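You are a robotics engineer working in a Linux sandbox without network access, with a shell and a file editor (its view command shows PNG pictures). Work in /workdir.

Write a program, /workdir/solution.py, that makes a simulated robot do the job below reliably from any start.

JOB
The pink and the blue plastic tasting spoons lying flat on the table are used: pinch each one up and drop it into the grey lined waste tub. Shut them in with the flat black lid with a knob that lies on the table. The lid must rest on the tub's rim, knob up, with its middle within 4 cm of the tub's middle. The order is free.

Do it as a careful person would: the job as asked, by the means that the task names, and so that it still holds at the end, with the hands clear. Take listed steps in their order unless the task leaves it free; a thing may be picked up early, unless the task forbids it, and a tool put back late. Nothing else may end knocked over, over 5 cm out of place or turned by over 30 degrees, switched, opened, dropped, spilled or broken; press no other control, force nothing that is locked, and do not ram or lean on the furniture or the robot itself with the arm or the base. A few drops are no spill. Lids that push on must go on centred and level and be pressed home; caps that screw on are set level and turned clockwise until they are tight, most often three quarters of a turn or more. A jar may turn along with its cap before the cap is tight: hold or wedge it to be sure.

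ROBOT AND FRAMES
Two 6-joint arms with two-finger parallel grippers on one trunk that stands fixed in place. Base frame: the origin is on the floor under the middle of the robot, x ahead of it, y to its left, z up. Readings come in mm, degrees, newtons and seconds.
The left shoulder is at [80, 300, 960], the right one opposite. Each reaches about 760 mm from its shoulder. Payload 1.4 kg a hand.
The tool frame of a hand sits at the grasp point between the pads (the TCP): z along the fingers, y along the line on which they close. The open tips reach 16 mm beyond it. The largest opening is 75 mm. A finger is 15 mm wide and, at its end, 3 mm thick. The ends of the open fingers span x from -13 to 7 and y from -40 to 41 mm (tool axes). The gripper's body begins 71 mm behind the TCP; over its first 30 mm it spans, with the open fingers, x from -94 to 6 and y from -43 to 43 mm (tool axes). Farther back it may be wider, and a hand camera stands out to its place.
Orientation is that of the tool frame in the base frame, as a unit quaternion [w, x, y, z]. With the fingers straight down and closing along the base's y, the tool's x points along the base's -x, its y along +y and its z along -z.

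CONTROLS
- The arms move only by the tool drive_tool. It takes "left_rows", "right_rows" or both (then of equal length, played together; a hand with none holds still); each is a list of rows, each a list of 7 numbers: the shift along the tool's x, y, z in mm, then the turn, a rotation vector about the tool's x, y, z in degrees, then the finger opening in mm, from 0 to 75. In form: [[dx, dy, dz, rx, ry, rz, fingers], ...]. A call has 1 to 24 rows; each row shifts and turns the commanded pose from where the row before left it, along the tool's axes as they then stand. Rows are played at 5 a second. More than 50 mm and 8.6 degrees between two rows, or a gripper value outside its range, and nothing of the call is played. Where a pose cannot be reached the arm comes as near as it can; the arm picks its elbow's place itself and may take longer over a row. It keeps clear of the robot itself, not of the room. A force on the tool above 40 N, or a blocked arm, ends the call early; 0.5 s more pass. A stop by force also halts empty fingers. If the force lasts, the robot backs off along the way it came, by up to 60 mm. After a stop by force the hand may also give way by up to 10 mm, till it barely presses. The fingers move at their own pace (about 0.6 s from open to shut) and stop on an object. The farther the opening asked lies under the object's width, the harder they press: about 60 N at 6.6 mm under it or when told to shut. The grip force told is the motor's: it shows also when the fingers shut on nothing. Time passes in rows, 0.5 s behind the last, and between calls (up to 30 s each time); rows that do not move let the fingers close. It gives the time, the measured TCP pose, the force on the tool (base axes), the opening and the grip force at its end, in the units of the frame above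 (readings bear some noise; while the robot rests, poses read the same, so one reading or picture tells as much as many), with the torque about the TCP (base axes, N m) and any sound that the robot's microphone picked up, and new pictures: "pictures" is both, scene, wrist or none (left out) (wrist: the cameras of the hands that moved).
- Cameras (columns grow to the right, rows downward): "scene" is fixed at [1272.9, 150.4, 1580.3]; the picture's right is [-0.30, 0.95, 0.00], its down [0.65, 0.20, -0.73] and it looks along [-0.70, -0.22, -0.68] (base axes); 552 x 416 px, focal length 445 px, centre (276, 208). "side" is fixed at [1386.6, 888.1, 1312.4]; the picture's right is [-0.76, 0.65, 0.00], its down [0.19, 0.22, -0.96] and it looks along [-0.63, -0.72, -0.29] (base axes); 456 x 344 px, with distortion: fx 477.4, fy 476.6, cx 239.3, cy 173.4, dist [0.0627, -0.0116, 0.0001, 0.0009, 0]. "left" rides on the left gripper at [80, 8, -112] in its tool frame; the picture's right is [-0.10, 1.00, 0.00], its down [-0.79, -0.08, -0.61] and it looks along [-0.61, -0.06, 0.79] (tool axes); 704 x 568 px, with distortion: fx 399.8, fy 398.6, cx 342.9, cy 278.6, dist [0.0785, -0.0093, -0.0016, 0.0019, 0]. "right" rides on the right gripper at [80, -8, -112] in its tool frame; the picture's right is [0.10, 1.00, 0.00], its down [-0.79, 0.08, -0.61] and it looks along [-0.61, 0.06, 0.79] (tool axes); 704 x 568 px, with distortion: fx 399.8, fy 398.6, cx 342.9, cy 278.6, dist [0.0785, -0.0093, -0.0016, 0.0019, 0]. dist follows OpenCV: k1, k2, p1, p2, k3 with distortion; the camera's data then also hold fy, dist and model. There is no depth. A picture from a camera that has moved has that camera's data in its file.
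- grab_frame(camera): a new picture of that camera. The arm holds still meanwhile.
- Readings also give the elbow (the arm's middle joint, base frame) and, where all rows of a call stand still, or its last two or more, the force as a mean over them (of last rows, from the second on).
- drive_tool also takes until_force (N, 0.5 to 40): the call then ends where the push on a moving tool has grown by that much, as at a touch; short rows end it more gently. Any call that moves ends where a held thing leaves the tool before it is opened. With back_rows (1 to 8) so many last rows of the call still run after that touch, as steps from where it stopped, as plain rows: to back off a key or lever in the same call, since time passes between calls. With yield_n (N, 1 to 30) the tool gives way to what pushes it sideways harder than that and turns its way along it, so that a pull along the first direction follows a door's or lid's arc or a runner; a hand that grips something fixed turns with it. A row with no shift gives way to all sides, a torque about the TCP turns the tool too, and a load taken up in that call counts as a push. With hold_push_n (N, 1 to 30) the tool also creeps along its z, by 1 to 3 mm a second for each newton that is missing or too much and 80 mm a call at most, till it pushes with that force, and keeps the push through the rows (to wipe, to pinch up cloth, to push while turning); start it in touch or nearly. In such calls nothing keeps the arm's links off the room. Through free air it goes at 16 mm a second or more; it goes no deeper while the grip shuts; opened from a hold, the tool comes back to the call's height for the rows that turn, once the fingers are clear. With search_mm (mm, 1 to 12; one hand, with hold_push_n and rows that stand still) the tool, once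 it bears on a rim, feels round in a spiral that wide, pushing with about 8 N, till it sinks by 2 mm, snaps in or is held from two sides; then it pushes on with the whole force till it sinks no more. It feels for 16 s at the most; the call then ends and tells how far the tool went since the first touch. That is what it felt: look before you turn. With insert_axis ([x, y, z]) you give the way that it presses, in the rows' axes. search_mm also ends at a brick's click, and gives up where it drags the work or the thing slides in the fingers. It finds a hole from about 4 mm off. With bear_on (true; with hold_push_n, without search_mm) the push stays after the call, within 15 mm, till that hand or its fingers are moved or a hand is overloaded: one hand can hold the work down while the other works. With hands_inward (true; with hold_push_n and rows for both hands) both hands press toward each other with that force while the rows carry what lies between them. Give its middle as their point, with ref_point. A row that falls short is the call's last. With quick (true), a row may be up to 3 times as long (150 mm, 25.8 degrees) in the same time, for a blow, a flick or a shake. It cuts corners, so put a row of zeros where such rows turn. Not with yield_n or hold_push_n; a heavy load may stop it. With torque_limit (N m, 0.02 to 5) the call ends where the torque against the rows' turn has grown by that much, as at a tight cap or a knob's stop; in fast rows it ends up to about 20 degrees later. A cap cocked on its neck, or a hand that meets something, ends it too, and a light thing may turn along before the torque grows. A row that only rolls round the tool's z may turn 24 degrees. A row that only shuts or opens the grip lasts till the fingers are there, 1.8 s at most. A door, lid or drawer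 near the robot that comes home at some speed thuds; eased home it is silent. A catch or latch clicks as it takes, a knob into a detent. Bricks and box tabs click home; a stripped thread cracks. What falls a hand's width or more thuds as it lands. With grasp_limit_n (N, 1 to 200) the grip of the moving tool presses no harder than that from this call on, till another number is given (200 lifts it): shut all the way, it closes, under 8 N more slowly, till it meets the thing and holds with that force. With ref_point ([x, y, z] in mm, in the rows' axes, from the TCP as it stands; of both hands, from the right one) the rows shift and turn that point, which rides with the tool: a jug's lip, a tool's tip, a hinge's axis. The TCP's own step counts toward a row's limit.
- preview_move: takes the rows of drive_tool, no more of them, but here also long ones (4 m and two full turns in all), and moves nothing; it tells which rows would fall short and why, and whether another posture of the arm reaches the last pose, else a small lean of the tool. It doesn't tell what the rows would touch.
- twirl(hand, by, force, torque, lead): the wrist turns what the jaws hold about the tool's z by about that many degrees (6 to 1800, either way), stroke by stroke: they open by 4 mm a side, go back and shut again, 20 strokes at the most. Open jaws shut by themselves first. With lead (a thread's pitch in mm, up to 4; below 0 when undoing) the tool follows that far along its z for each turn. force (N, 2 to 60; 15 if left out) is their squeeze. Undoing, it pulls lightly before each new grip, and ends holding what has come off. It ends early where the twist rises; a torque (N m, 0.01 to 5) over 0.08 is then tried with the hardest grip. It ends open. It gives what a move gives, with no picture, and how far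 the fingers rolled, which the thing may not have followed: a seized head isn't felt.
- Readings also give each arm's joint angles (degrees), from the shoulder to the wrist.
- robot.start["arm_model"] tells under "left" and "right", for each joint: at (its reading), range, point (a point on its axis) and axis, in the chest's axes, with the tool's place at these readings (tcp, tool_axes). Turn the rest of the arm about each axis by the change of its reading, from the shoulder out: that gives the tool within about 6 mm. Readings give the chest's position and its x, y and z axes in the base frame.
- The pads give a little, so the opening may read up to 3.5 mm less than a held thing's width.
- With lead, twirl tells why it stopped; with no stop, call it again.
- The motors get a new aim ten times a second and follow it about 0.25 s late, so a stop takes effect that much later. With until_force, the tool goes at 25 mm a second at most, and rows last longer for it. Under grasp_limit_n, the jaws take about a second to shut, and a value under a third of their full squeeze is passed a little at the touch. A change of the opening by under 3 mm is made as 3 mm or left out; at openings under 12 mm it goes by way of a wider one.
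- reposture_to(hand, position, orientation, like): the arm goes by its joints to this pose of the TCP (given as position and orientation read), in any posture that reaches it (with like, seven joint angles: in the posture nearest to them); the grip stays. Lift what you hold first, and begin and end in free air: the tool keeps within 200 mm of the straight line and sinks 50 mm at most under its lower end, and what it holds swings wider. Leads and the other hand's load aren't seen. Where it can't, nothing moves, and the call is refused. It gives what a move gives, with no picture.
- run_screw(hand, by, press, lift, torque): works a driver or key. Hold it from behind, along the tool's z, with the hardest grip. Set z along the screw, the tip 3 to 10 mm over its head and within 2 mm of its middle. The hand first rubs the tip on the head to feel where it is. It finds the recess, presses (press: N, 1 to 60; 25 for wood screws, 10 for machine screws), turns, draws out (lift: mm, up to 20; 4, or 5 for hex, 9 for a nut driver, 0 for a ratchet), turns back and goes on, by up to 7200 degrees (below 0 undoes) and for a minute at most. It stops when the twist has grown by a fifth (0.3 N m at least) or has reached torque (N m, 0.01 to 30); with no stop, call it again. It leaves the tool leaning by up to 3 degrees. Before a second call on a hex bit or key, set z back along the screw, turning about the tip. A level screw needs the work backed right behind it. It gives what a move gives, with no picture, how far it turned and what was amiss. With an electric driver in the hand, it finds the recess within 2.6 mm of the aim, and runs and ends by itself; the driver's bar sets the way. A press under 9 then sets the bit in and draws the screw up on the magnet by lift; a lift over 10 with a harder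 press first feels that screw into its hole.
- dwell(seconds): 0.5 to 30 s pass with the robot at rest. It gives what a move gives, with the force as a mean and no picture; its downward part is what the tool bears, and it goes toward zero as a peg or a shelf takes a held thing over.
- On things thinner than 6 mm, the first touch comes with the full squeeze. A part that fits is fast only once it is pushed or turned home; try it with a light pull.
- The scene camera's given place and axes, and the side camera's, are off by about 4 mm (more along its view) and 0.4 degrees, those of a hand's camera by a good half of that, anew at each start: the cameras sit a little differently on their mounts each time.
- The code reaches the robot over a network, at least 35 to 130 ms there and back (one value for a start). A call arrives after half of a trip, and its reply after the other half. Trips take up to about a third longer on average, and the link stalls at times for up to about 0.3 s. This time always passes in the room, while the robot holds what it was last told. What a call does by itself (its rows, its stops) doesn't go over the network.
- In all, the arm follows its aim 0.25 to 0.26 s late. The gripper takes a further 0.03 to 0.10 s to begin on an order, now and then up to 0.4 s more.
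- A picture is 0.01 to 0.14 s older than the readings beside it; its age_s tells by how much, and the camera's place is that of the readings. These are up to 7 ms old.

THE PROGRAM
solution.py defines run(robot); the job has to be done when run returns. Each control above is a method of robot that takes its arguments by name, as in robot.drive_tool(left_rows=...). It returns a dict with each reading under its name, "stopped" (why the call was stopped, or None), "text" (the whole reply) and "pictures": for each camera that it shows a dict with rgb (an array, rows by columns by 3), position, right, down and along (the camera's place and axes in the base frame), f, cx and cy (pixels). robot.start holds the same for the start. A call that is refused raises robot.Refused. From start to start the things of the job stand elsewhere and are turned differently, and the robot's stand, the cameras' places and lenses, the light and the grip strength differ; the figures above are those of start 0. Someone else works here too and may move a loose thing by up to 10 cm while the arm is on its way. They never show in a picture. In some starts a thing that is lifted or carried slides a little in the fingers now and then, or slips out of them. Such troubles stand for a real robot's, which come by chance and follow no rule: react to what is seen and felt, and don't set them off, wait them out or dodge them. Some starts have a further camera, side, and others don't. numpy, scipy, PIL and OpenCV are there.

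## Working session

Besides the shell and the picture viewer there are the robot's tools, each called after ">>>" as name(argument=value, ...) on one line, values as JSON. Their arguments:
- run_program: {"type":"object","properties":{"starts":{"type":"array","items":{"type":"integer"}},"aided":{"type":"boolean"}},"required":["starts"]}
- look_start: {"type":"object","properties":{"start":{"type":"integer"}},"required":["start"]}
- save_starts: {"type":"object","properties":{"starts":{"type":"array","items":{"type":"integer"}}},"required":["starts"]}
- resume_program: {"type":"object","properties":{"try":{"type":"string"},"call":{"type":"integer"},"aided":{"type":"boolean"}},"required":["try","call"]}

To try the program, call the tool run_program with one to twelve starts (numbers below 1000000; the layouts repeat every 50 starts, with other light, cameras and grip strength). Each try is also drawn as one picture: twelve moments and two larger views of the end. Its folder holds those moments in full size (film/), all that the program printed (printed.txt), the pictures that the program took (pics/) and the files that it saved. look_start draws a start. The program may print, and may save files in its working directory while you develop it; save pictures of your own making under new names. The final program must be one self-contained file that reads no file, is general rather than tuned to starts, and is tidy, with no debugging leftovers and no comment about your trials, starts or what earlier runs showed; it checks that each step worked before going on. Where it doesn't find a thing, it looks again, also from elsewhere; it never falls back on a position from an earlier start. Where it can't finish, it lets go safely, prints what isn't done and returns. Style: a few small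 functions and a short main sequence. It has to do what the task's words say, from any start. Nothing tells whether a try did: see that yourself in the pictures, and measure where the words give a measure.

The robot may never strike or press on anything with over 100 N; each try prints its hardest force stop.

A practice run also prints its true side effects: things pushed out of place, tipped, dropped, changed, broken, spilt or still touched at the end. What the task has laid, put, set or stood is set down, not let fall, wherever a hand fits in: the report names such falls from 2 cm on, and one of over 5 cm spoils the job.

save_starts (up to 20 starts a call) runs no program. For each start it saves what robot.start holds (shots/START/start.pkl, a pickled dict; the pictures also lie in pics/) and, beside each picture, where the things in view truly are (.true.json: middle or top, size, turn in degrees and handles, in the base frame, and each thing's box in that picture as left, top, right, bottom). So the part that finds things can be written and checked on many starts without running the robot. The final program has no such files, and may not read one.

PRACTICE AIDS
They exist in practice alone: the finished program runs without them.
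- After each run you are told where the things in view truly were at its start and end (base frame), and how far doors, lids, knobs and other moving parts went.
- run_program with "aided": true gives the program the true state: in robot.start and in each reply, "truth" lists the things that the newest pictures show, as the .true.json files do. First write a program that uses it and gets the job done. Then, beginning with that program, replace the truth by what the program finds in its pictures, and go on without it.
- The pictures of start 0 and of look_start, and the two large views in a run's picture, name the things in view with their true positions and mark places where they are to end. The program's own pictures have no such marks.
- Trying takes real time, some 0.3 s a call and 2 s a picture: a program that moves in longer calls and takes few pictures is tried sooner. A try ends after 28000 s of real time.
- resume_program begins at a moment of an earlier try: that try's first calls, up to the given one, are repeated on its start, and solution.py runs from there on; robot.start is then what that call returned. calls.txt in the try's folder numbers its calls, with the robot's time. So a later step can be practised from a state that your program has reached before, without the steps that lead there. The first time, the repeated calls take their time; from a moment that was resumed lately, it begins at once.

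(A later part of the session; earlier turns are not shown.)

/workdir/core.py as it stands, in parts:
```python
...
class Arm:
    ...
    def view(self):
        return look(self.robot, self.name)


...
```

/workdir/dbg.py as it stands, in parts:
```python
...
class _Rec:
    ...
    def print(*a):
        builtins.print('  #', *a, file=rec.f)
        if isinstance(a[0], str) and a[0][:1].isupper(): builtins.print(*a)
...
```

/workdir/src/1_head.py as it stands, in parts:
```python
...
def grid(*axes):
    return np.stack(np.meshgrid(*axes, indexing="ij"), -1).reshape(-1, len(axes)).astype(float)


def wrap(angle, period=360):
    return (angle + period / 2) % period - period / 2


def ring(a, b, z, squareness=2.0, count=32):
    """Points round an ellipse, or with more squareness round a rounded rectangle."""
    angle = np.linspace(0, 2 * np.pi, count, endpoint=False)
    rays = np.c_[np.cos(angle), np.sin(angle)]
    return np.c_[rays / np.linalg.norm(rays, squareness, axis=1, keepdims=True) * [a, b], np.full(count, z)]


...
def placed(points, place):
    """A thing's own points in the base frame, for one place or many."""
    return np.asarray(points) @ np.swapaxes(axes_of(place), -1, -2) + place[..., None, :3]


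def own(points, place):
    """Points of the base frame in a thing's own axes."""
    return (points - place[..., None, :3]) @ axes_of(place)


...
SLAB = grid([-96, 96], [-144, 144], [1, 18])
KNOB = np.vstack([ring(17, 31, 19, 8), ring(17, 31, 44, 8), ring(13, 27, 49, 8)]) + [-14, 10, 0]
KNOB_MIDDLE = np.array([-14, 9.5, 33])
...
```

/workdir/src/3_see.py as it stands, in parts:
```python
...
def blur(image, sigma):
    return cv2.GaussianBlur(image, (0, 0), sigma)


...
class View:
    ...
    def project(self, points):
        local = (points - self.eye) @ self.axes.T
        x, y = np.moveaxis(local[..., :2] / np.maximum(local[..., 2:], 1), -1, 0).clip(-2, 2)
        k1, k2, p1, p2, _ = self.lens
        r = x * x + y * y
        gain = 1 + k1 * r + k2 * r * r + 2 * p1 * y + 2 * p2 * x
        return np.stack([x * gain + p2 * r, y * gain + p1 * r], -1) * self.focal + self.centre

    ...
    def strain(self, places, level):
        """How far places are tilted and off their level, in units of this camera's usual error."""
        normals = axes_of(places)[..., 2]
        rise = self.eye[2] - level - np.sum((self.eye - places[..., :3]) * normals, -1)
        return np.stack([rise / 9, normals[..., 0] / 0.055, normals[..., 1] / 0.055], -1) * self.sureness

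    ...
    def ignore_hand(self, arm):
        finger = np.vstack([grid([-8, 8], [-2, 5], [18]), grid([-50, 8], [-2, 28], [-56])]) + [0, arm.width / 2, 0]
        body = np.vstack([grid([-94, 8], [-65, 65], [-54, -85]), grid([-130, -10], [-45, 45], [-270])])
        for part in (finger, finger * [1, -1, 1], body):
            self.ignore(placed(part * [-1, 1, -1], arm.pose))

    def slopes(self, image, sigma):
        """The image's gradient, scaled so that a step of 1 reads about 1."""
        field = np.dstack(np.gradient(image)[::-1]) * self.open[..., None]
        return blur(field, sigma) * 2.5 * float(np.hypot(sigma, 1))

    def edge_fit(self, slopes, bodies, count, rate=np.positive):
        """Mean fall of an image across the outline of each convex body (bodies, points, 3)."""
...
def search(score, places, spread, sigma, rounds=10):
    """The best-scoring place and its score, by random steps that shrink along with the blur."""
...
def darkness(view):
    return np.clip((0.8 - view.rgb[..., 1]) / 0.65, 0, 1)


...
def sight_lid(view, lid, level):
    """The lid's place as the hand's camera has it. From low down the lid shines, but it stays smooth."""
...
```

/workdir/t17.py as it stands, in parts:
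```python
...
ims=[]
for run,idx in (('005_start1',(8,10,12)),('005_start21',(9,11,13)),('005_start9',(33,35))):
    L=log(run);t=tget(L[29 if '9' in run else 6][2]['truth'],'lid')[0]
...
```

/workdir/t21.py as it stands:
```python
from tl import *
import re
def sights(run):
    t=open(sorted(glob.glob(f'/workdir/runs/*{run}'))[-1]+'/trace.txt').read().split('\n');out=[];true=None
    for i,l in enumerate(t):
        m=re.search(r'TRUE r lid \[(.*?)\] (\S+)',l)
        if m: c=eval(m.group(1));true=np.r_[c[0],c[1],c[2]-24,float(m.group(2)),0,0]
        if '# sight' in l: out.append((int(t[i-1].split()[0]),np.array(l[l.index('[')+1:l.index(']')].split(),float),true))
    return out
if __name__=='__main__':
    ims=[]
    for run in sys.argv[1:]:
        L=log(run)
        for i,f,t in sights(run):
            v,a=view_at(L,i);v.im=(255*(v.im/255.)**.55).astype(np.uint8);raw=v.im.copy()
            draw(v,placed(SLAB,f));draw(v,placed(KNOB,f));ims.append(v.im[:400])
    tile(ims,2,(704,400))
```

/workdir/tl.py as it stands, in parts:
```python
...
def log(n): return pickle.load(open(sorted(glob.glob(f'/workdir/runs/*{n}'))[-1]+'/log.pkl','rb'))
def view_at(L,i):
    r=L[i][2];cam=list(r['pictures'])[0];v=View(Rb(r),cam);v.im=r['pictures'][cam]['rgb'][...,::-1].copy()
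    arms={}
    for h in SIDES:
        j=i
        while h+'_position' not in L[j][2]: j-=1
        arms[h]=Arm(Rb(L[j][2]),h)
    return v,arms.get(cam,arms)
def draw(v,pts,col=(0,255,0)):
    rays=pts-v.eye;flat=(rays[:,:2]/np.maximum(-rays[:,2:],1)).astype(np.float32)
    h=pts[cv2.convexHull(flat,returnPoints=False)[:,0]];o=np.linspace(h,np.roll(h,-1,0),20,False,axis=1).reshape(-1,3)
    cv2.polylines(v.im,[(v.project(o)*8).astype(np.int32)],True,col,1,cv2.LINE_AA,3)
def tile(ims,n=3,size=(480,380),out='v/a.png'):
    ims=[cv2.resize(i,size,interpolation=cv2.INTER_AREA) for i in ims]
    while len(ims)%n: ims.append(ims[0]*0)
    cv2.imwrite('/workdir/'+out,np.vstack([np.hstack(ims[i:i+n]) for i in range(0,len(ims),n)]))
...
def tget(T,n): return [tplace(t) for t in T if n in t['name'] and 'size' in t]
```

View /workdir/v/a.png

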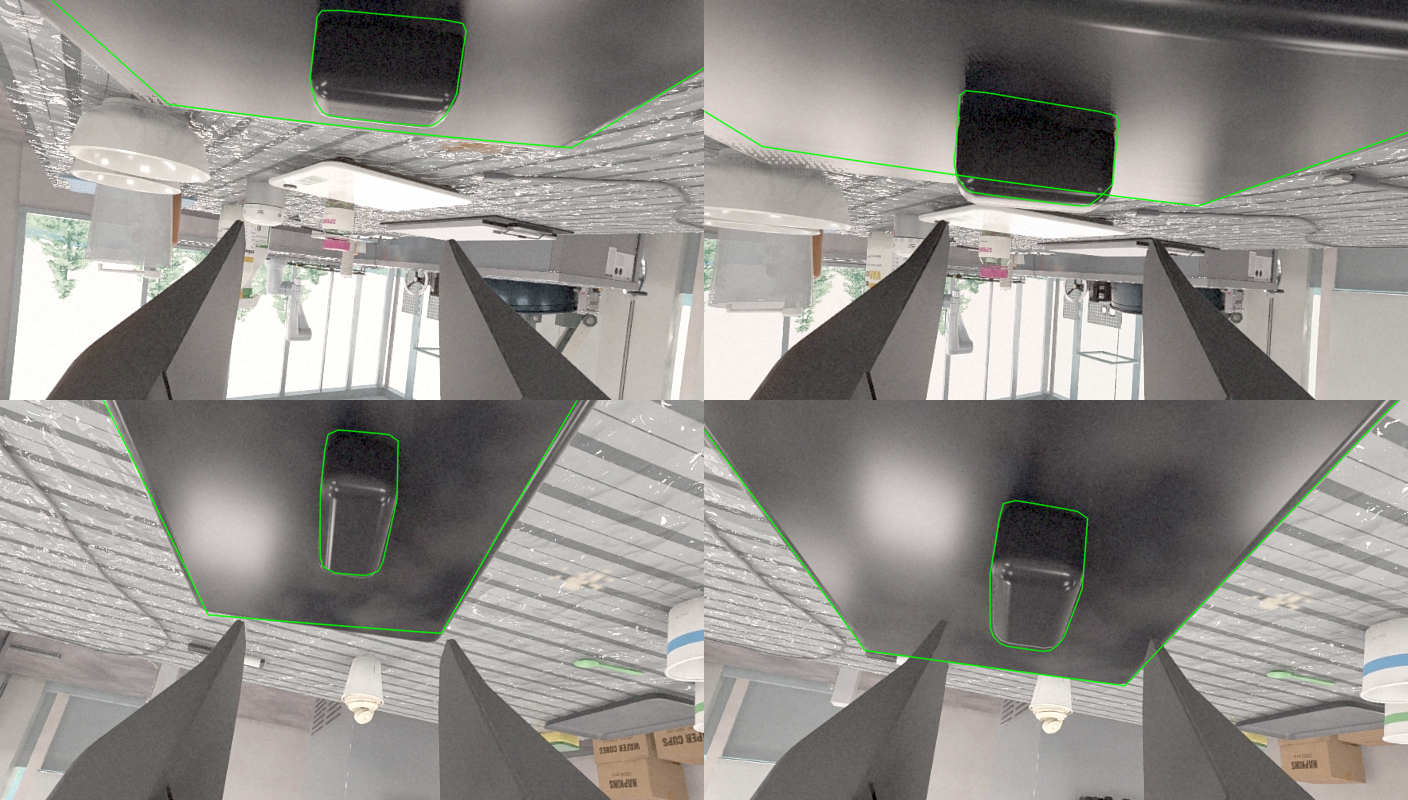

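```bash
cd /workdir && cat > t22.py <<'E'
from t21 import *
ims=[]
for run in ('009_start0','009_start12','009_start13','009_start10','008_start0','007_start21'):
    try: L=log(run);S=sights(run)
    except Exception as e: print(run,e);continue
    for i,f,t in S[:6]:
        v,a=view_at(L,i);c=v.project(placed([KNOB_MIDDLE],f))[0]
        g=np.log(blur(v.rgb.mean(2),1)+.05);g=((g+2.6)/2.7*255).clip(0,255).astype(np.uint8)
        im=cv2.getRectSubPix(g,(280,280),(float(c[0]),float(max(c[1]-20,140))));im=cv2.applyColorMap(im,cv2.COLORMAP_TURBO);cv2.putText(im,f'{run[4:]} {i}',(5,270),0,.6,(255,255,255),2);ims.append(im)
tile(ims[:24],6,(230,230))
E
python3 t22.py
```

```text
(no output)
```

View /workdir/v/a.png

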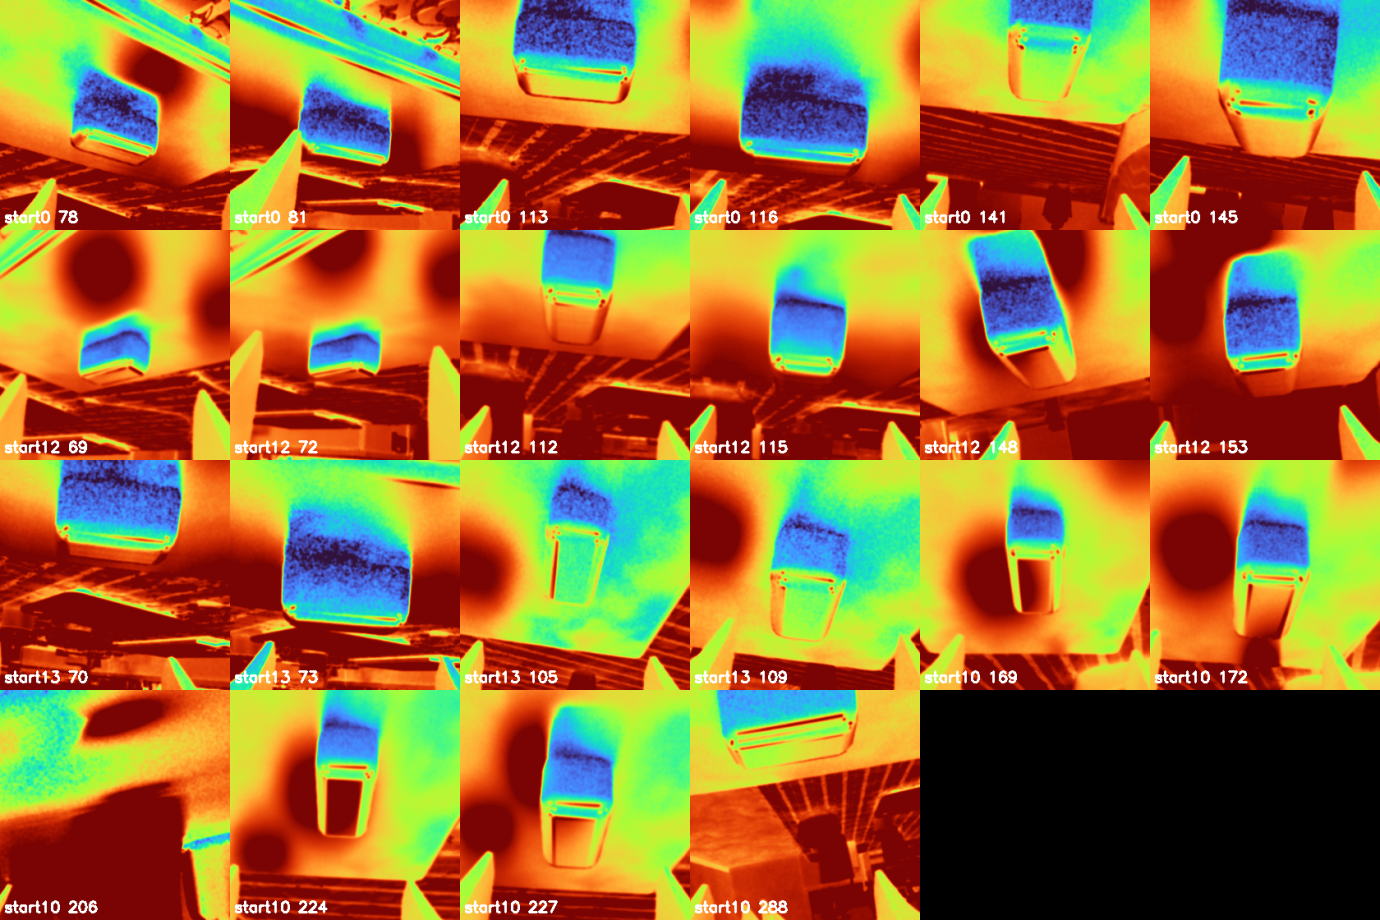

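```bash
cd /workdir && cat > t23.py <<'E'
from t21 import *
import multiprocessing as mp
def sight2(view, lid, a=16.5,b=30.5,top=44):
    grey = blur(view.rgb.mean(2), 1)
    rough = cv2.morphologyEx(abs(grey - cv2.medianBlur(grey, 5)), cv2.MORPH_CLOSE, np.ones((11, 11)))
    slab = darkness(view) / 2 - np.tanh(rough / 0.02)
    black = (blur(grey, 3).min()+0.03) / (grey+0.03)
    side = grid([-a,a],[-b,b],[10,top])
    toward = own(view.eye, lid)[0] - KNOB_MIDDLE
    face = side[(np.sign(side) * toward)[:, :2].max(1) > 0.4 * np.hypot(*toward[:2])] + [-14,10,0]
    def parts(places, sigma):
        return (view.edge_fit(view.slopes(slab, sigma + 1), placed(SLAB, places), 20),
         view.edge_fit(view.slopes(black, sigma + 0.5), placed(face, places), 8, lambda f: np.tanh(3*f)),
         -0.008 * np.sum(view.strain(places, lid[2]) ** 2, 1),
         -0.008 * (np.sum((own(view.eye, places) - own(view.eye, lid))[:,0,:2] ** 2, 1) / 12**2 + ((places[:,3]-lid[3])/3.5)**2))
    score=lambda p,s:sum(parts(p,s))
    spread = np.array([15, 15, 8, 3, 3, 3])
    seen, fit = search(score, np.random.default_rng(0).normal(lid, spread, (6000, 6)), spread / 3, 12, 20)
    return seen,np.array(parts(seen[None],0.8))[:,0],face
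def job(q):
    run,i,t=q;L=log(run);v,a=view_at(L,i);v.ignore_hand(a);t=t.copy();t[2]=750 if t[2]<800 else 859
    f,p,face=sight2(v,t);f2,_,_=sight2(v,t+[12,-12,0,2,0,0])
    v.im=(255*(v.im/255.)**.55).astype(np.uint8);draw(v,placed(SLAB,f));draw(v,placed(KNOB,f));draw(v,placed(face,f),(0,0,255))
    k=lambda f:placed([KNOB_MIDDLE],f)[0]
    return f'{run[4:]} {i} knob {k(f)-k(t)} ang {wrap(f-t)[3:]} eye {(own(v.eye,f)-own(v.eye,t))[0]} {(p*100).round()} d {k(f2)-k(f)}',v.im[:330]
def jobs(runs): return [(run,i,t) for run in runs for i,f,t in sights(run)[:6 if '_start10' not in run or run[:3]!='009' else 2]]
if __name__=='__main__':
    Q=jobs(('009_start0','009_start12','009_start13','009_start10'))
    for run,idx in (('005_start1',(8,10)),('005_start21',(9,11)),('005_start9',(33,35))):
        L=log(run);t=tget(L[29 if '9' in run else 6][2]['truth'],'lid')[0];Q+=[(run,i,t) for i in idx]
    cv2.setNumThreads(1)
    R=mp.Pool(4).map(job,Q)
    for r in R: print(r[0])
    tile([r[1] for r in R],4,(400,188))
E
nproc; time python3 t23.py
```

```text
2
start0 78 knob [ 7.4 -1.7 -5.4] ang [1.3 1.  0.4] eye [-8.5  5.6  8.4] [29. 43. -1. -1.] d [ 1.1  0.3 -0.6]
start0 81 knob [ 2.6 -6.9  0.2] ang [ 1.   0.1 -1.2] eye [-7.8  8.9 -4.3] [33. 33. -0. -1.] d [ 8.3  0.7 -5.1]
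start0 113 knob [10.7 -2.2 -8.6] ang [2.4 1.1 0.7] eye [-9.1  7.8 10.3] [23. 35. -1. -1.] d [ 0.6 -0.2 -0.3]
start0 116 knob [11.6 -5.4 -7.8] ang [ 0.5  2.4 -1.2] eye [-14.3   6.2   4.3] [10. 41. -1. -1.] d [ 0.8 -0.2 -0.7]
start0 141 knob [ 4.  12.5 -5.5] ang [-0.5  1.9  0.4] eye [ 3.  -9.9 10.9] [17. 37. -1. -1.] d [-0.5 -0.9  0.7]
start0 145 knob [ 6.2 13.8  2.9] ang [-1.  -0.6 -0.5] eye [  1.  -15.7  -4.3] [15. 36. -0. -1.] d [-0.7  0.5 -0.3]
start12 69 knob [ 3.7  1.3 -4.4] ang [-0.2  0.5 -0.6] eye [ 2.5 -0.7  7.7] [45. 21. -1. -0.] d [-0.  -0.3  0.2]
start12 72 knob [ 7.  -1.6 -4.6] ang [ 0.2 -0.6 -1. ] eye [ 0.9 -8.   6.1] [43. 22. -0. -0.] d [ 0.8  0.6 -1.4]
start12 112 knob [ 8.1 -8.1 -8. ] ang [-1.   0.8  0.7] eye [ 1.8 -9.9 10.6] [18. 29. -1. -1.] d [ 7.3 -4.8  3.6]
start12 115 knob [ 15.4 -14.7  -2.7] ang [-0.5 -1.1  0.6] eye [ -2.  -21.8  -0.7] [25. 47. -0. -3.] d [ 1.1 -0.4 -0.1]
start12 148 knob [19.6 -4.6 10.2] ang [2.1 0.9 5.9] eye [-15.3  -8.8  -4. ] [19. 42. -3. -2.] d [ 0.3  0.4 -0.2]
start12 153 knob [18.5  1.8  5.1] ang [1.2 1.1 6.9] eye [ -8.2 -13.6  -1.3] [17. 47. -4. -2.] d [ 0.4  0.7 -0.4]
start13 70 knob [15.3 -3.1 -9.7] ang [-0.1  2.2 -1.7] eye [-18.2   2.4   5.1] [11. 35. -1. -2.] d [ 1.9  0.6 -1.1]
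start13 73 knob [19.4 -8.5 -9. ] ang [-2.2  2.8 -2.9] eye [-22.5  -0.6   1.5] [10. 46. -1. -3.] d [ 2.1  0.7 -0.2]
start13 105 knob [  2.5  14.1 -11.6] ang [-0.7  4.7 -1.8] eye [ 2.  -0.2 25.1] [20. 32. -8. -0.] d [-1.  -1.2  0.6]
start13 109 knob [ 4.8 10.1 -4.4] ang [ 0.   4.  -3.2] eye [-4.5 -4.6 15.4] [16. 30. -4. -0.] d [-0.   2.8 -1. ]
start10 169 knob [12.3 15.1  1.5] ang [2.8 2.3 4.6] eye [ -3.7 -12.1   5.6] [25. 30. -2. -1.] d [ 0.  -0.2  0. ]
start10 172 knob [11.9 13.7  1.1] ang [3.  2.8 3.8] eye [ -8.3 -12.5   5.4] [27. 29. -2. -2.] d [ 0.3 -0.3  0.2]
start1 8 knob [22.5 -2.8 -4.5] ang [-1.3 -4.7  2.2] eye [-0.8  1.3 19.5] [30. 39. -6. -0.] d [ 0.2 -1.  -1.1]
start1 10 knob [18.7 -2.4 -4.4] ang [ 0.4 -4.1  1.3] eye [ 0.6  4.6 15.4] [23. 35. -4. -0.] d [ 0.4 -0.1 -0.4]
start21 9 knob [25.4  0.6  1.5] ang [-0.1  0.3  3.3] eye [  6.  -24.7  -0.8] [24. 51. -1. -4.] d [ 1.1  0.5 -0.6]
start21 11 knob [24.7  4.3  3.2] ang [-0.3  1.2  3.8] eye [  8.8 -23.1   0.9] [21. 53. -1. -3.] d [ 5.3  1.5 -2.5]
start9 33 knob [ 23.  -27.2 -17. ] ang [-1.6  2.6 -1.6] eye [-7.8 40.7  2.8] [ 23.  61.  -1. -10.] d [ 0.9 -0.7 -0.6]
start9 35 knob [ 25.4 -29.7 -14. ] ang [-2.2  2.1 -1.1] eye [-7.7 41.8  4.2] [ 24.  62.  -1. -10.] d [ 0.3 -0.1 -0.4]
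real	1m0.607s
user	1m50.471s
sys	0m8.648s
```

View /workdir/v/a.png

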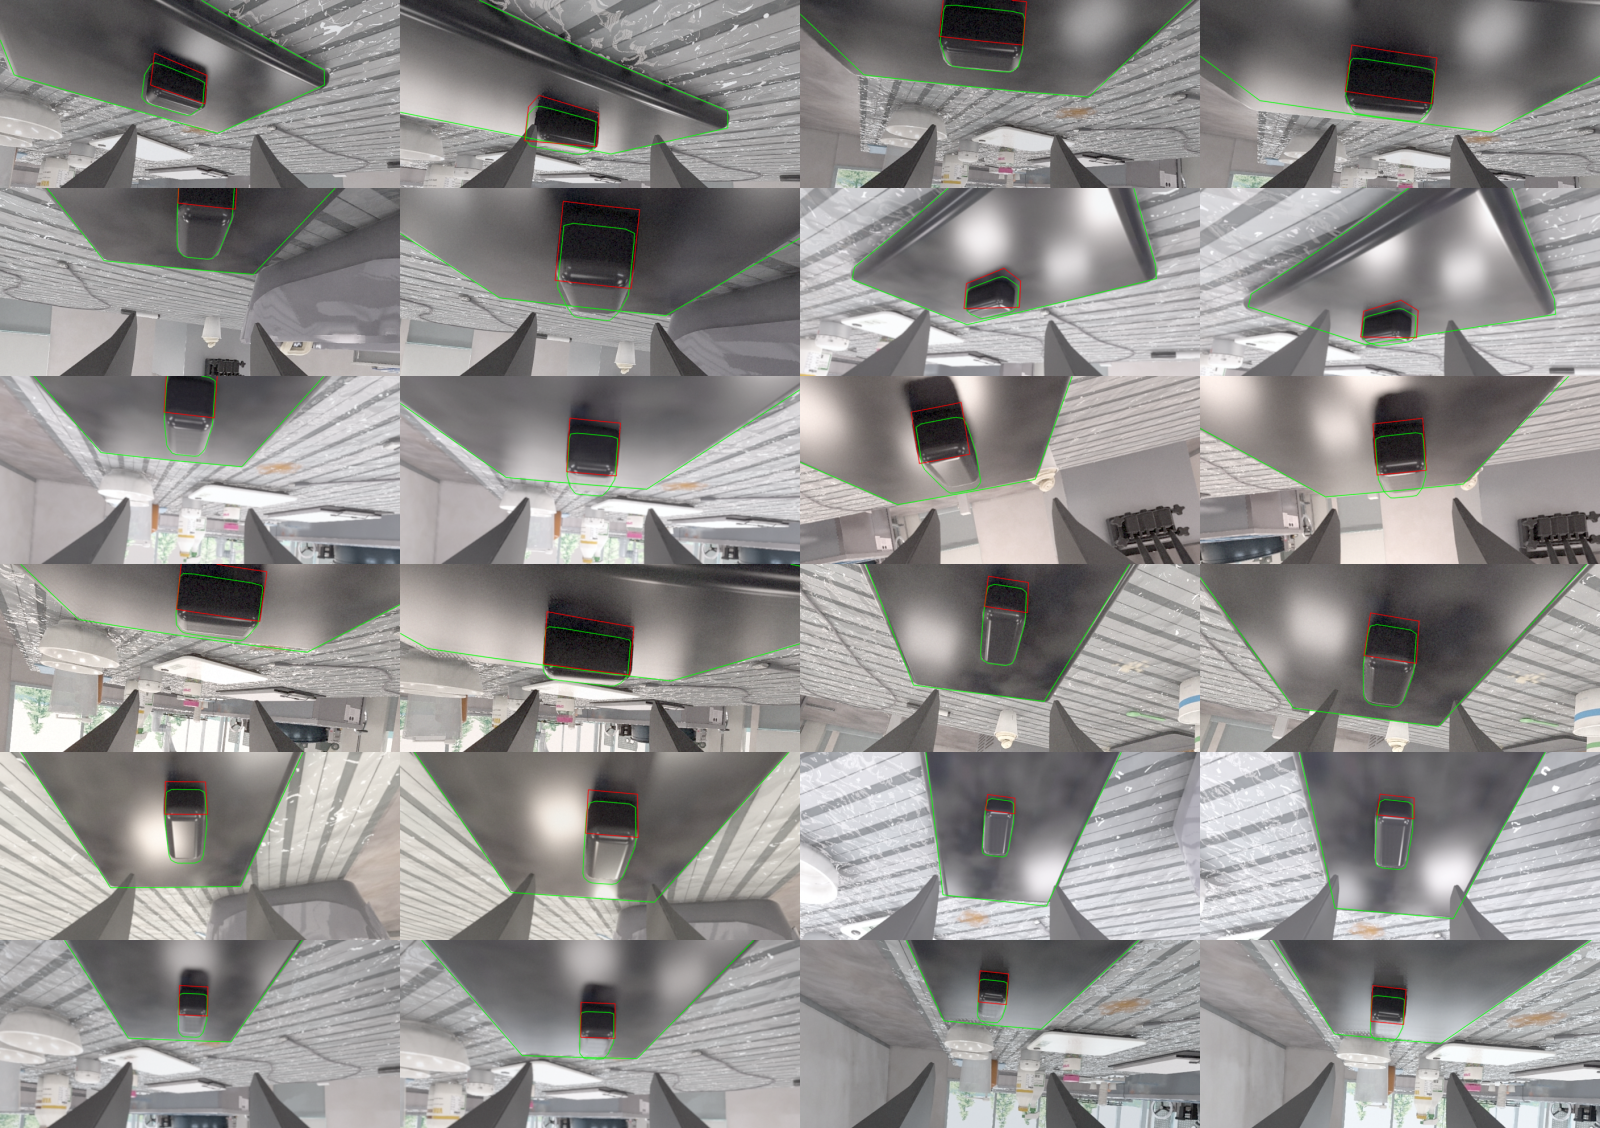

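```bash
cd /workdir && cat > t24.py <<'E'
from t23 import *
def job(q):
    run,i,t=q;L=log(run);v,a=view_at(L,i);v.ignore_hand(a);t=t.copy();t[2]=750 if t[2]<800 else 859
    out=[]
    tw=own(v.eye,t)[0]-KNOB_MIDDLE;tw[2]=0;tw/=np.linalg.norm(tw)
    for P in ((15,29,44),(15,29,47),(14,28,46)):
        f,p,face=sight2(v,t,*P);e=(own(v.eye,f)-own(v.eye,t))[0];out.append([p.sum()*100,e@tw,e[2]])
    return f'{run[4:]} {i} {"wide" if abs(tw[0])>.8 else "narrow"}',np.array(out).ravel()
Q=[q for q in jobs(('009_start0','009_start12','009_start13','009_start10')) if q[1] not in (78,81,69,72)]
for run,idx in (('005_start1',(8,10)),('005_start21',(9,11)),('005_start9',(33,35))):
    L=log(run);t=tget(L[29 if '9' in run else 6][2]['truth'],'lid')[0];Q+=[(run,i,t) for i in idx]
cv2.setNumThreads(1)
R=mp.Pool(2).map(job,Q)
for r in R: print(*r)
print(np.mean([r[1] for r in R],0))
E
time python3 t24.py
```

```text
start0 113 wide [59.4  2.7  7.2 54.8 -1.2 11.3 61.5 -4.4  7.2]
start0 116 wide [55.9  2.8  2.9 51.7  3.3  9.9 56.4 -1.8  5.4]
start0 141 narrow [59.1  1.8  5.8 58.7 -0.9  8.4 55.8 -2.8  6.4]
start0 145 narrow [48.2  1.   2.6 41.6  5.4 -3.  50.7 -5.7  4.8]
start12 112 narrow [60.4  0.5  5.5 57.6 -2.7  9.  53.9 -5.   6.7]
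start12 115 narrow [56.6 20.3 -1.4 63.8  8.3  1.1 54.2 12.   0.3]
start12 148 narrow [61.8 -3.8  4.5 54.4 -7.1  7.3 57.2 -9.2  4.9]
start12 153 narrow [ 54.6  13.3   0.1  47.6  -8.    8.1  52.7 -14.1   3.9]
start13 70 wide [51.  12.8 -0.2 46.3  8.6  5.5 48.5  6.3  1.8]
start13 73 wide [53.2 15.2 -0.4 56.3 14.3 -2.5 56.7  2.5  5.3]
start13 105 narrow [46.5 -3.6 24.6 41.4 -5.6 26.2 40.9 -7.5 22.5]
start13 109 narrow [ 50.8  -0.5  12.2  42.2  -4.9  18.6  40.7 -10.8  13.6]
start10 169 narrow [61.5  1.8 10.1 58.4 -0.7 12.3 64.3 -2.3 10.6]
start10 172 narrow [58.2 -0.1  6.6 52.  -1.4 11.5 61.5 -4.3  7.3]
start1 8 narrow [70.8 -3.3 22.1 64.1 -4.4 21.7 64.8 -4.6 20.7]
start1 10 narrow [64.9  2.2  8.4 61.6 -0.5 10.1 64.8 -1.4  9.4]
start21 9 narrow [75.7 20.3 -1.2 68.7 -4.   8.5 72.9 -5.2  7.3]
start21 11 narrow [ 68.1   2.4   2.9  65.7  -7.    5.8  68.7 -10.2   3.4]
start9 33 narrow [68.5 34.   0.6 65.2 34.6  0.6 56.2 34.4  1.8]
start9 35 narrow [62.2 34.1  4.3 59.6 34.7  4.6 57.2 35.   2.1]
[59.4  7.7  5.9 55.6  3.   8.8 57.   0.   7.3]
real	1m8.315s
user	1m55.314s
sys	0m8.239s
```

```bash
cd /workdir && cat > t25.py <<'E'
from t23 import *
ims=[]
Q=[q for q in jobs(('009_start12','009_start13')) if q[1] in (115,153,73)]
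for run,idx in (('005_start21',(9,)),('005_start9',(33,35))):
    L=log(run);t=tget(L[29 if '9' in run else 6][2]['truth'],'lid')[0];Q+=[(run,i,t) for i in idx]
for run,i,t in Q:
    L=log(run);v,a=view_at(L,i);v.ignore_hand(a);t=t.copy();t[2]=750 if t[2]<800 else 859
    f,c=sight_lid(v,t,t[2]),0;print(run,i,(own(v.eye,f)-own(v.eye,t))[0])
    v.im=(255*(v.im/255.)**.5).astype(np.uint8);c=v.project(placed([KNOB_MIDDLE],f))[0]
    ims.append(cv2.resize(cv2.getRectSubPix(v.im,(200,200),(float(c[0]),float(c[1]-10))),(450,450),interpolation=cv2.INTER_CUBIC))
tile(ims,3,(450,450))
E
time python3 t25.py
```

```text
sight [ 680.  -229.6  747.7 -123.1   -0.1    0.4] 0.55
009_start12 115 [-4.  -6.9  2. ]
sight [597.   91.5 847.3 -43.6   0.1  -0.9] 0.46
009_start12 153 [-21.8   3.5  11.4]
sight [ 766.7 -267.8  737.4  -13.5    3.6   -0.9] 0.43
009_start13 73 [-12.8   8.2  10.4]
sight [ 746.4 -284.7  752.8  -84.3    1.9    2.5] 0.49
005_start21 9 [ 3.9 -4.6  5.9]
sight [ 727.5 -337.1  733.1   44.     1.8   -0.9] 0.55
005_start9 33 [-7.4 22.3  7. ]
sight [ 732.6 -341.2  733.9   42.8    1.5    0.1] 0.61
005_start9 35 [-9.5 26.7  9.2]
real	0m11.605s
user	0m11.352s
sys	0m0.893s
```

View /workdir/v/a.png

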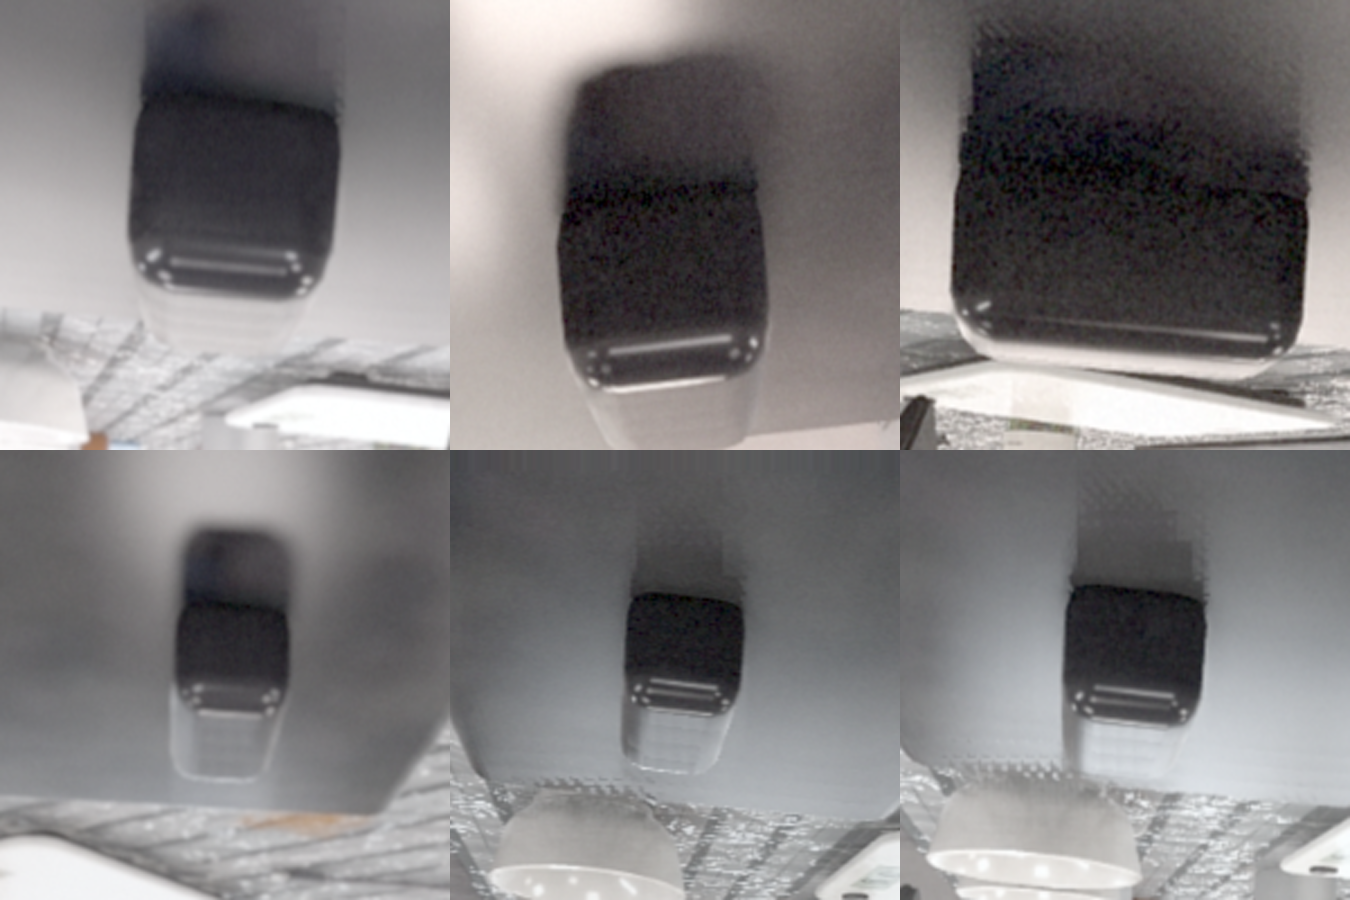

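```bash
cd /workdir && python3 - <<'E'
s=open('t23.py').read()
a=s.index('def sight2');b=s.index('def job(')
s=s[:a]+'''def sight2(view, lid, w=0.3,mode=0):
    grey = blur(view.rgb.mean(2), 1)
    rough = cv2.morphologyEx(abs(grey - cv2.medianBlur(grey, 5)), cv2.MORPH_CLOSE, np.ones((11, 11)))
    slab = darkness(view) / 2 - np.tanh(rough / 0.02)
    matt = cv2.morphologyEx(grey, cv2.MORPH_OPEN, np.ones((9, 9)))
    black = (blur(grey, 3).min()+0.03) / (matt+0.03)*1.5 if mode else -np.log(matt+0.05)
    K = np.vstack([ring(16.5, 30.5, 19, 8), ring(16.5, 30.5, 42, 8), ring(13, 27, 47.5, 8)])
    toward = (own(view.eye, lid)[0] - KNOB_MIDDLE)[:2]
    face = K[(np.sign(K[:,:2]) * (abs(K[:,:2])>[11,24]) * toward).max(1) > 0.4 * np.hypot(*toward)] + [-14,10,0]
    K=K+[-14,10,0]
    def parts(places, sigma):
        slopes=view.slopes(black, sigma)
        return (view.edge_fit(view.slopes(slab, sigma + 1), placed(SLAB, places), 20),
         (1-w)*view.edge_fit(slopes, placed(face, places), 8, lambda f: np.tanh(2*f)),
         w*view.edge_fit(slopes, placed(K, places), 8, lambda f: np.tanh(5*abs(f))),
         -0.008 * np.sum(view.strain(places, lid[2]) ** 2, 1),
         -0.008 * (np.sum((own(view.eye, places) - own(view.eye, lid))[:,0,:2] ** 2, 1) / 12**2 + ((places[:,3]-lid[3])/3.5)**2))
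    score=lambda p,s:sum(parts(p,s))
    spread = np.array([15, 15, 8, 3, 3, 3])
    seen, fit = search(score, np.random.default_rng(0).normal(lid, spread, (6000, 6)), spread / 3, 12, 20)
    return seen,np.array(parts(seen[None],0.8))[:,0],face
'''+s[b:]
open('t23.py','w').write(s)
E
sed -i 's/for P in .*/for P in ((0,0),(.3,0),(.3,1)):/' t24.py; time python3 t24.py
```

```text
start0 113 wide [65.5  2.3 -6.  66.7  6.5 -2.9 56.6  6.8 -2.2]
start0 116 wide [47.7  0.5 -1.  55.4  1.2  0.2 49.7  3.8  2.2]
start0 141 narrow [44.8 -7.6  9.4 44.7 -7.4  9.7 43.2 -7.5  9.6]
start0 145 narrow [66.   3.  -2.3 69.   3.1 -2.  57.4  3.3 -0.9]
start12 112 narrow [72.   5.4  2.8 71.6  5.   2.6 56.5  7.   2.7]
start12 115 narrow [99.8  5.4  1.3 96.9  5.4  1.3 75.5  6.7  2.3]
start12 148 narrow [70.9 -1.6 -0.6 75.1 -1.   0.3 60.3  0.7  1.3]
start12 153 narrow [86.3 -3.8  0.9 86.  -3.6  1.2 63.8 -3.1  2.2]
start13 70 wide [74.4  8.2 -5.3 68.7  8.7 -4.9 52.7  9.6 -3.8]
start13 73 wide [73.2  5.9 -2.7 69.1  7.3 -2.5 52.8  7.3  7.9]
start13 105 narrow [ 34.7 -12.3  23.2  39.7 -11.7  23.4  35.4 -11.   23.1]
start13 109 narrow [ 40.4 -10.1  20.7  42.7 -10.   20.8  49.8   0.2  10.1]
start10 169 narrow [81.5  7.7  5.7 84.6  7.7  5.8 69.7  7.3  6.5]
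start10 172 narrow [54.  -7.9  8.5 79.7  5.   5.2 66.9  6.1  5.6]
start1 8 narrow [55.2 -8.2 10.7 58.2 -8.6 10.8 67.1  7.1  7.4]
start1 10 narrow [42.9 -8.8 11.4 65.1  4.5  7.4 67.1  4.6  7.7]
start21 9 narrow [93.6  6.6  3.  90.1  5.1  3.1 76.9  8.1  3.4]
start21 11 narrow [90.3  5.1  0.3 88.8  4.7  0.9 73.8  7.1  0.2]
start9 33 narrow [104.3  20.3   7.7 100.5  20.    7.4  83.3  20.8   7.6]
start9 35 narrow [108.1  19.1   3.9 107.1  18.9   4.   85.8  19.3   3.8]
[70.3  1.5  4.6 73.   3.   4.6 62.2  5.2  4.8]
real	1m39.207s
user	2m40.665s
sys	0m19.103s
```

```bash
cd /workdir && sed -i 's/def sight2(view, lid, w=0.3,mode=0):/def sight2(view, lid, w=0.3,mode=0,k=2):/; s/slopes=view.slopes(black, sigma)/slopes=view.slopes(black, sigma\/k+.5)/' t23.py; sed -i 's/for P in .*/for P in ((0,0,3),(.3,0,3),(.3,1,3)):/' t24.py; time python3 t24.py
```

```text
start0 113 wide [67.5  2.2 -6.3 64.8  4.8 -4.9 54.1  5.2 -3.7]
start0 116 wide [76.2  2.2 -6.2 54.5  1.7  1.2 49.2  3.9  1.9]
start0 141 narrow [44.5 -7.8  9.3 48.4  1.9  1.4 42.9 -6.3 10.6]
start0 145 narrow [65.2  3.1 -2.  68.9  3.1 -2.2 57.1  3.3 -1.1]
start12 112 narrow [72.9  3.   1.7 71.2  5.3  2.6 56.2  6.8  2.7]
start12 115 narrow [99.3  5.4  1.3 96.9  5.1  1.3 75.1  8.5  1.7]
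start12 148 narrow [70.7 -1.8 -0.4 75.4 -1.6 -0.3 60.  -1.1  0.6]
start12 153 narrow [86.  -4.   1.1 85.5 -3.4  1.3 63.7 -3.2  1.6]
start13 70 wide [74.7  7.4 -5.5 68.4  8.7 -4.8 52.4  9.4 -3.9]
start13 73 wide [70.5  1.7  5.6 68.5  4.5  8.8 52.5  7.4  8.2]
start13 105 narrow [ 34.5 -12.2  23.1  39.3 -11.5  23.9  41.6  -5.2  13.2]
start13 109 narrow [52.3  0.5 11.2 54.7  0.7 11.1 52.5  1.  11.6]
start10 169 narrow [80.5  7.6  5.9 84.2  7.6  5.9 69.3  7.2  6.6]
start10 172 narrow [74.6  4.9  5.7 79.3  4.9  5.3 66.6  6.1  5.4]
start1 8 narrow [57.5  6.6  6.9 64.2  6.8  7.5 66.8  5.7  8.4]
start1 10 narrow [59.3  4.9  6.3 64.8  5.3  7.1 66.9  5.1  7.8]
start21 9 narrow [93.5  7.9  3.1 89.7  5.1  3.1 76.9  8.9  3.7]
start21 11 narrow [90.5  6.1 -0.1 88.3  4.8  1.1 73.6 10.1  1.1]
start9 33 narrow [104.1  20.1   7.4 100.1  20.    7.3  83.   20.9   8. ]
start9 35 narrow [107.7  19.2   4.1 106.8  19.    3.9  85.5  19.8   4. ]
[74.1  3.8  3.6 73.7  4.6  4.  62.3  5.7  4.4]
real	1m49.205s
user	2m52.911s
sys	0m20.933s
```

```bash
cd /workdir && cat > t26.py <<'E'
from t23 import *
K = np.vstack([ring(16.2, 30, 19, 8), ring(16.2, 30, 42, 8), ring(13, 27, 47.5, 8)])
def doubt(view,places,lid):
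    off=(own(view.eye, places) - own(view.eye, lid))[:,0,:2] / 12
    return 0.008*np.sum(np.c_[view.strain(places, lid[2]),off,(places[:,3]-lid[3])/3.5]**2,1)
def A(view,lid):
    grey = blur(view.rgb.mean(2), 1)
    rough = cv2.morphologyEx(abs(grey - cv2.medianBlur(grey, 5)), cv2.MORPH_CLOSE, np.ones((11, 11)))
    slab = darkness(view) / 2 - np.tanh(rough / 0.02)
    score=lambda places,sigma:view.edge_fit(view.slopes(slab, sigma + 1), placed(SLAB, places), 20)-doubt(view,places,lid)
    spread = np.array([15, 15, 8, 3, 3, 3])
    return search(score, np.random.default_rng(0).normal(lid, spread, (4000, 6)), spread / 3, 12, 15)
def B(view,seen,lid,w=.3):
    black = -np.log(cv2.morphologyEx(blur(view.rgb.mean(2), 1), cv2.MORPH_OPEN, np.ones((9, 9)))+.05)
    toward = (own(view.eye, seen)[0] - KNOB_MIDDLE)[:2]
    k=np.argmax(abs(toward))
    face = K[K[:,k]*np.sign(toward[k])>K[:,k].max()-6] + [-14,10,0]
    def score(places,sigma):
        slopes=view.slopes(black, sigma)
        s=(1-w)*view.edge_fit(slopes, placed(face, places), 4, lambda f: np.tanh(2*f))-doubt(view,places,lid)
        if w: s+=w*view.edge_fit(slopes, placed(K+[-14,10,0], places), 4, lambda f: np.tanh(5*abs(f)))
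        return s
    ray=placed(face,seen).mean(0)-view.eye
    sh=grid(np.linspace(-18,18,25),np.linspace(-18,18,25),np.linspace(-.2,.2,11))@np.vstack([view.axes[:2],ray])
    return (*search(score,seen+np.c_[sh,0*sh],[1,1,1,.5,.5,.5],3),face)
def job(q):
    run,i,t=q;L=log(run);v,a=view_at(L,i);v.ignore_hand(a);t=t.copy();t[2]=750 if t[2]<800 else 859
    tw=own(v.eye,t)[0]-KNOB_MIDDLE;tw[2]=0;tw/=np.linalg.norm(tw);t0=time.time()
    k=lambda f:placed([KNOB_MIDDLE],f)[0]
    E=lambda f,c:np.array([c*100,(own(v.eye,f)-own(v.eye,t))[0]@tw,(own(v.eye,f)-own(v.eye,t))[0,2]])
    p=t+[8,-8,0,1,0,0]
    f,c=A(v,p);g0,d0,face=B(v,f,p,0);g,d,face=B(v,f,p)
    v.im=(255*(v.im/255.)**.55).astype(np.uint8);draw(v,placed(SLAB,f));draw(v,placed(K+[-14,10,0],g));draw(v,placed(face,g),(0,0,255))
    return f'{run[4:]} {i} {wrap(f-t)[3:]} {E(f,c)} {E(g0,d0)} {E(g,d)} knob {k(g)-k(t)} {time.time()-t0:.0f}',v.im[:330]
if __name__=='__main__':
    Q=jobs(('009_start0','009_start12','009_start13','009_start10'))
    for run,idx in (('005_start1',(8,10)),('005_start21',(9,11)),('005_start9',(33,35))):
        L=log(run);t=tget(L[29 if '9' in run else 6][2]['truth'],'lid')[0];Q+=[(run,i,t) for i in idx]
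    cv2.setNumThreads(1)
    R=mp.Pool(2).map(job,Q)
    for r in R: print(r[0])
    tile([r[1] for r in R],4,(400,188))
E
time python3 t26.py
```

```text
start0 78 [ 1.5  0.2 -0.4] [35.1  8.6  2.7] [ 50.4 -14.6  -5. ] [56.7 -8.6 -0.6] knob [-12.7  -0.3  -6.8] 3
start0 81 [ 0.9  0.1 -1.4] [32.8  1.5 -5.6] [54.8 -6.9 -0.9] [58.1 -6.3  1.3] knob [-7.4 -4.8 -5.4] 3
start0 113 [ 1.7  0.1 -1.5] [28.1  7.7 -2.8] [48.9  5.7 -3.7] [49.3  5.  -2.7] knob [ 3.  -0.2 -0.6] 2
start0 116 [ 1.   0.1 -1. ] [16.6  2.4 -2.6] [70.3  4.6 -1.4] [65.1  1.9  1.5] knob [ 2.6 -2.7  1.4] 3
start0 141 [-0.1  1.3 -0.7] [20.8  3.1  4.8] [27.4 -3.8  4.3] [31.7 -4.  -1.5] knob [-1.1 -2.2  4.2] 3
start0 145 [-0.1  0.5  0.2] [17.4  6.6 -0.5] [52.8  0.2 -2.7] [56.3  0.4 -2.7] knob [-1.   0.8  2.5] 2
start12 69 [ 0.3 -0.8  0.5] [47.   4.1 -2.4] [56.5 -8.1 -1. ] [59.8  1.6  0.5] knob [-1.7 -1.8 -9.1] 3
start12 72 [-0.2 -0.3  0. ] [48.7  4.3  0.8] [54.1  5.4  4.1] [63.1  8.8  0. ] knob [  7.   -5.  -10.2] 2
start12 112 [-0.1 -0.8 -0.1] [26.4 12.4  1.2] [52.4 -1.1 -1.9] [50.8  2.4 -5.8] knob [-1.8 -0.7 -2. ] 2
start12 115 [ 0.1 -0.7  0.1] [25.9 12.1  0. ] [74.2  2.1  0.5] [72.3 -0.1  5.5] knob [-1.3 -5.4  0. ] 3
start12 148 [2.5 1.4 5.9] [17.9  3.8 -2.2] [ 61.4 -10.   -3.2] [64.8 -2.7 -9.8] knob [  7.4 -13.8  10.4] 3
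start12 153 [1.9 2.  3.1] [19.6  4.4 -1. ] [70.3 -7.5  0. ] [70.6 -6.2 -1.6] knob [  4.5 -10.8   5.5] 3
start13 70 [ 1.5  1.5 -0.9] [15.1  2.2  6. ] [66.6  9.   3.5] [62.   6.8  5.9] knob [ 7.4 -1.3 -4.7] 2
start13 73 [ 0.5  2.8 -2. ] [11.2  7.6  2.6] [66.8 11.8  6. ] [67.8 11.6  6.3] knob [11.4 -6.4 -5.1] 2
start13 105 [ 1.7  1.9 -3.2] [15.8 13.5 12.9] [26.3 -0.3  6.9] [31.2 -4.1 -0.4] knob [-5.4  0.5  2.4] 2
start13 109 [ 0.2  3.5 -4. ] [18.7 -0.3 11.5] [38.7 -2.6  3.4] [42.9 -1.2  1.2] knob [-0.4 -0.1  0.2] 3
start10 169 [3.5 2.4 3.1] [24.   8.7  5.1] [60.   3.7 -0.2] [63.   9.1 -0.2] knob [12.1  9.   3.4] 3
start10 172 [3.9 3.8 4.3] [22.7 -4.5  6.7] [53.1 -0.4  5. ] [58.   3.2  3.9] knob [9.2 6.9 2.3] 2
start1 8 [ 1.3 -1.   0.1] [31.4 21.7  1.4] [30.1 10.8  6.2] [38.5 11.2  2.5] knob [16.6 -1.8  1.4] 2
start1 10 [ 1.  -1.9 -0.3] [25.  11.7  4.4] [35.7  9.8  1. ] [42.7  9.8  3.1] knob [13.3 -2.7 -0.1] 2
start21 9 [0.  0.9 1. ] [23.5 15.5  0.9] [71.1  3.5  1. ] [67.7  9.8 -4.3] knob [ 9.3 -1.2  2.5] 2
start21 11 [-0.4  1.6  0.5] [24.2  7.   1.9] [71.6 -2.6 -1.6] [69.6  0.8 -0.7] knob [2.9 1.  6.5] 2
start9 33 [-1.8  2.1  1.1] [21.5 22.2  7.1] [84.8 16.3  9. ] [81.1 15.7  9. ] knob [  7.5 -11.7 -14.2] 3
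start9 35 [-2.2  2.   0.7] [24.8 13.1  5.5] [86.6 15.9  7.2] [85.5 15.   9.3] knob [  8.3 -12.  -11.3] 2
real	0m31.641s
user	0m54.171s
sys	0m6.348s
```

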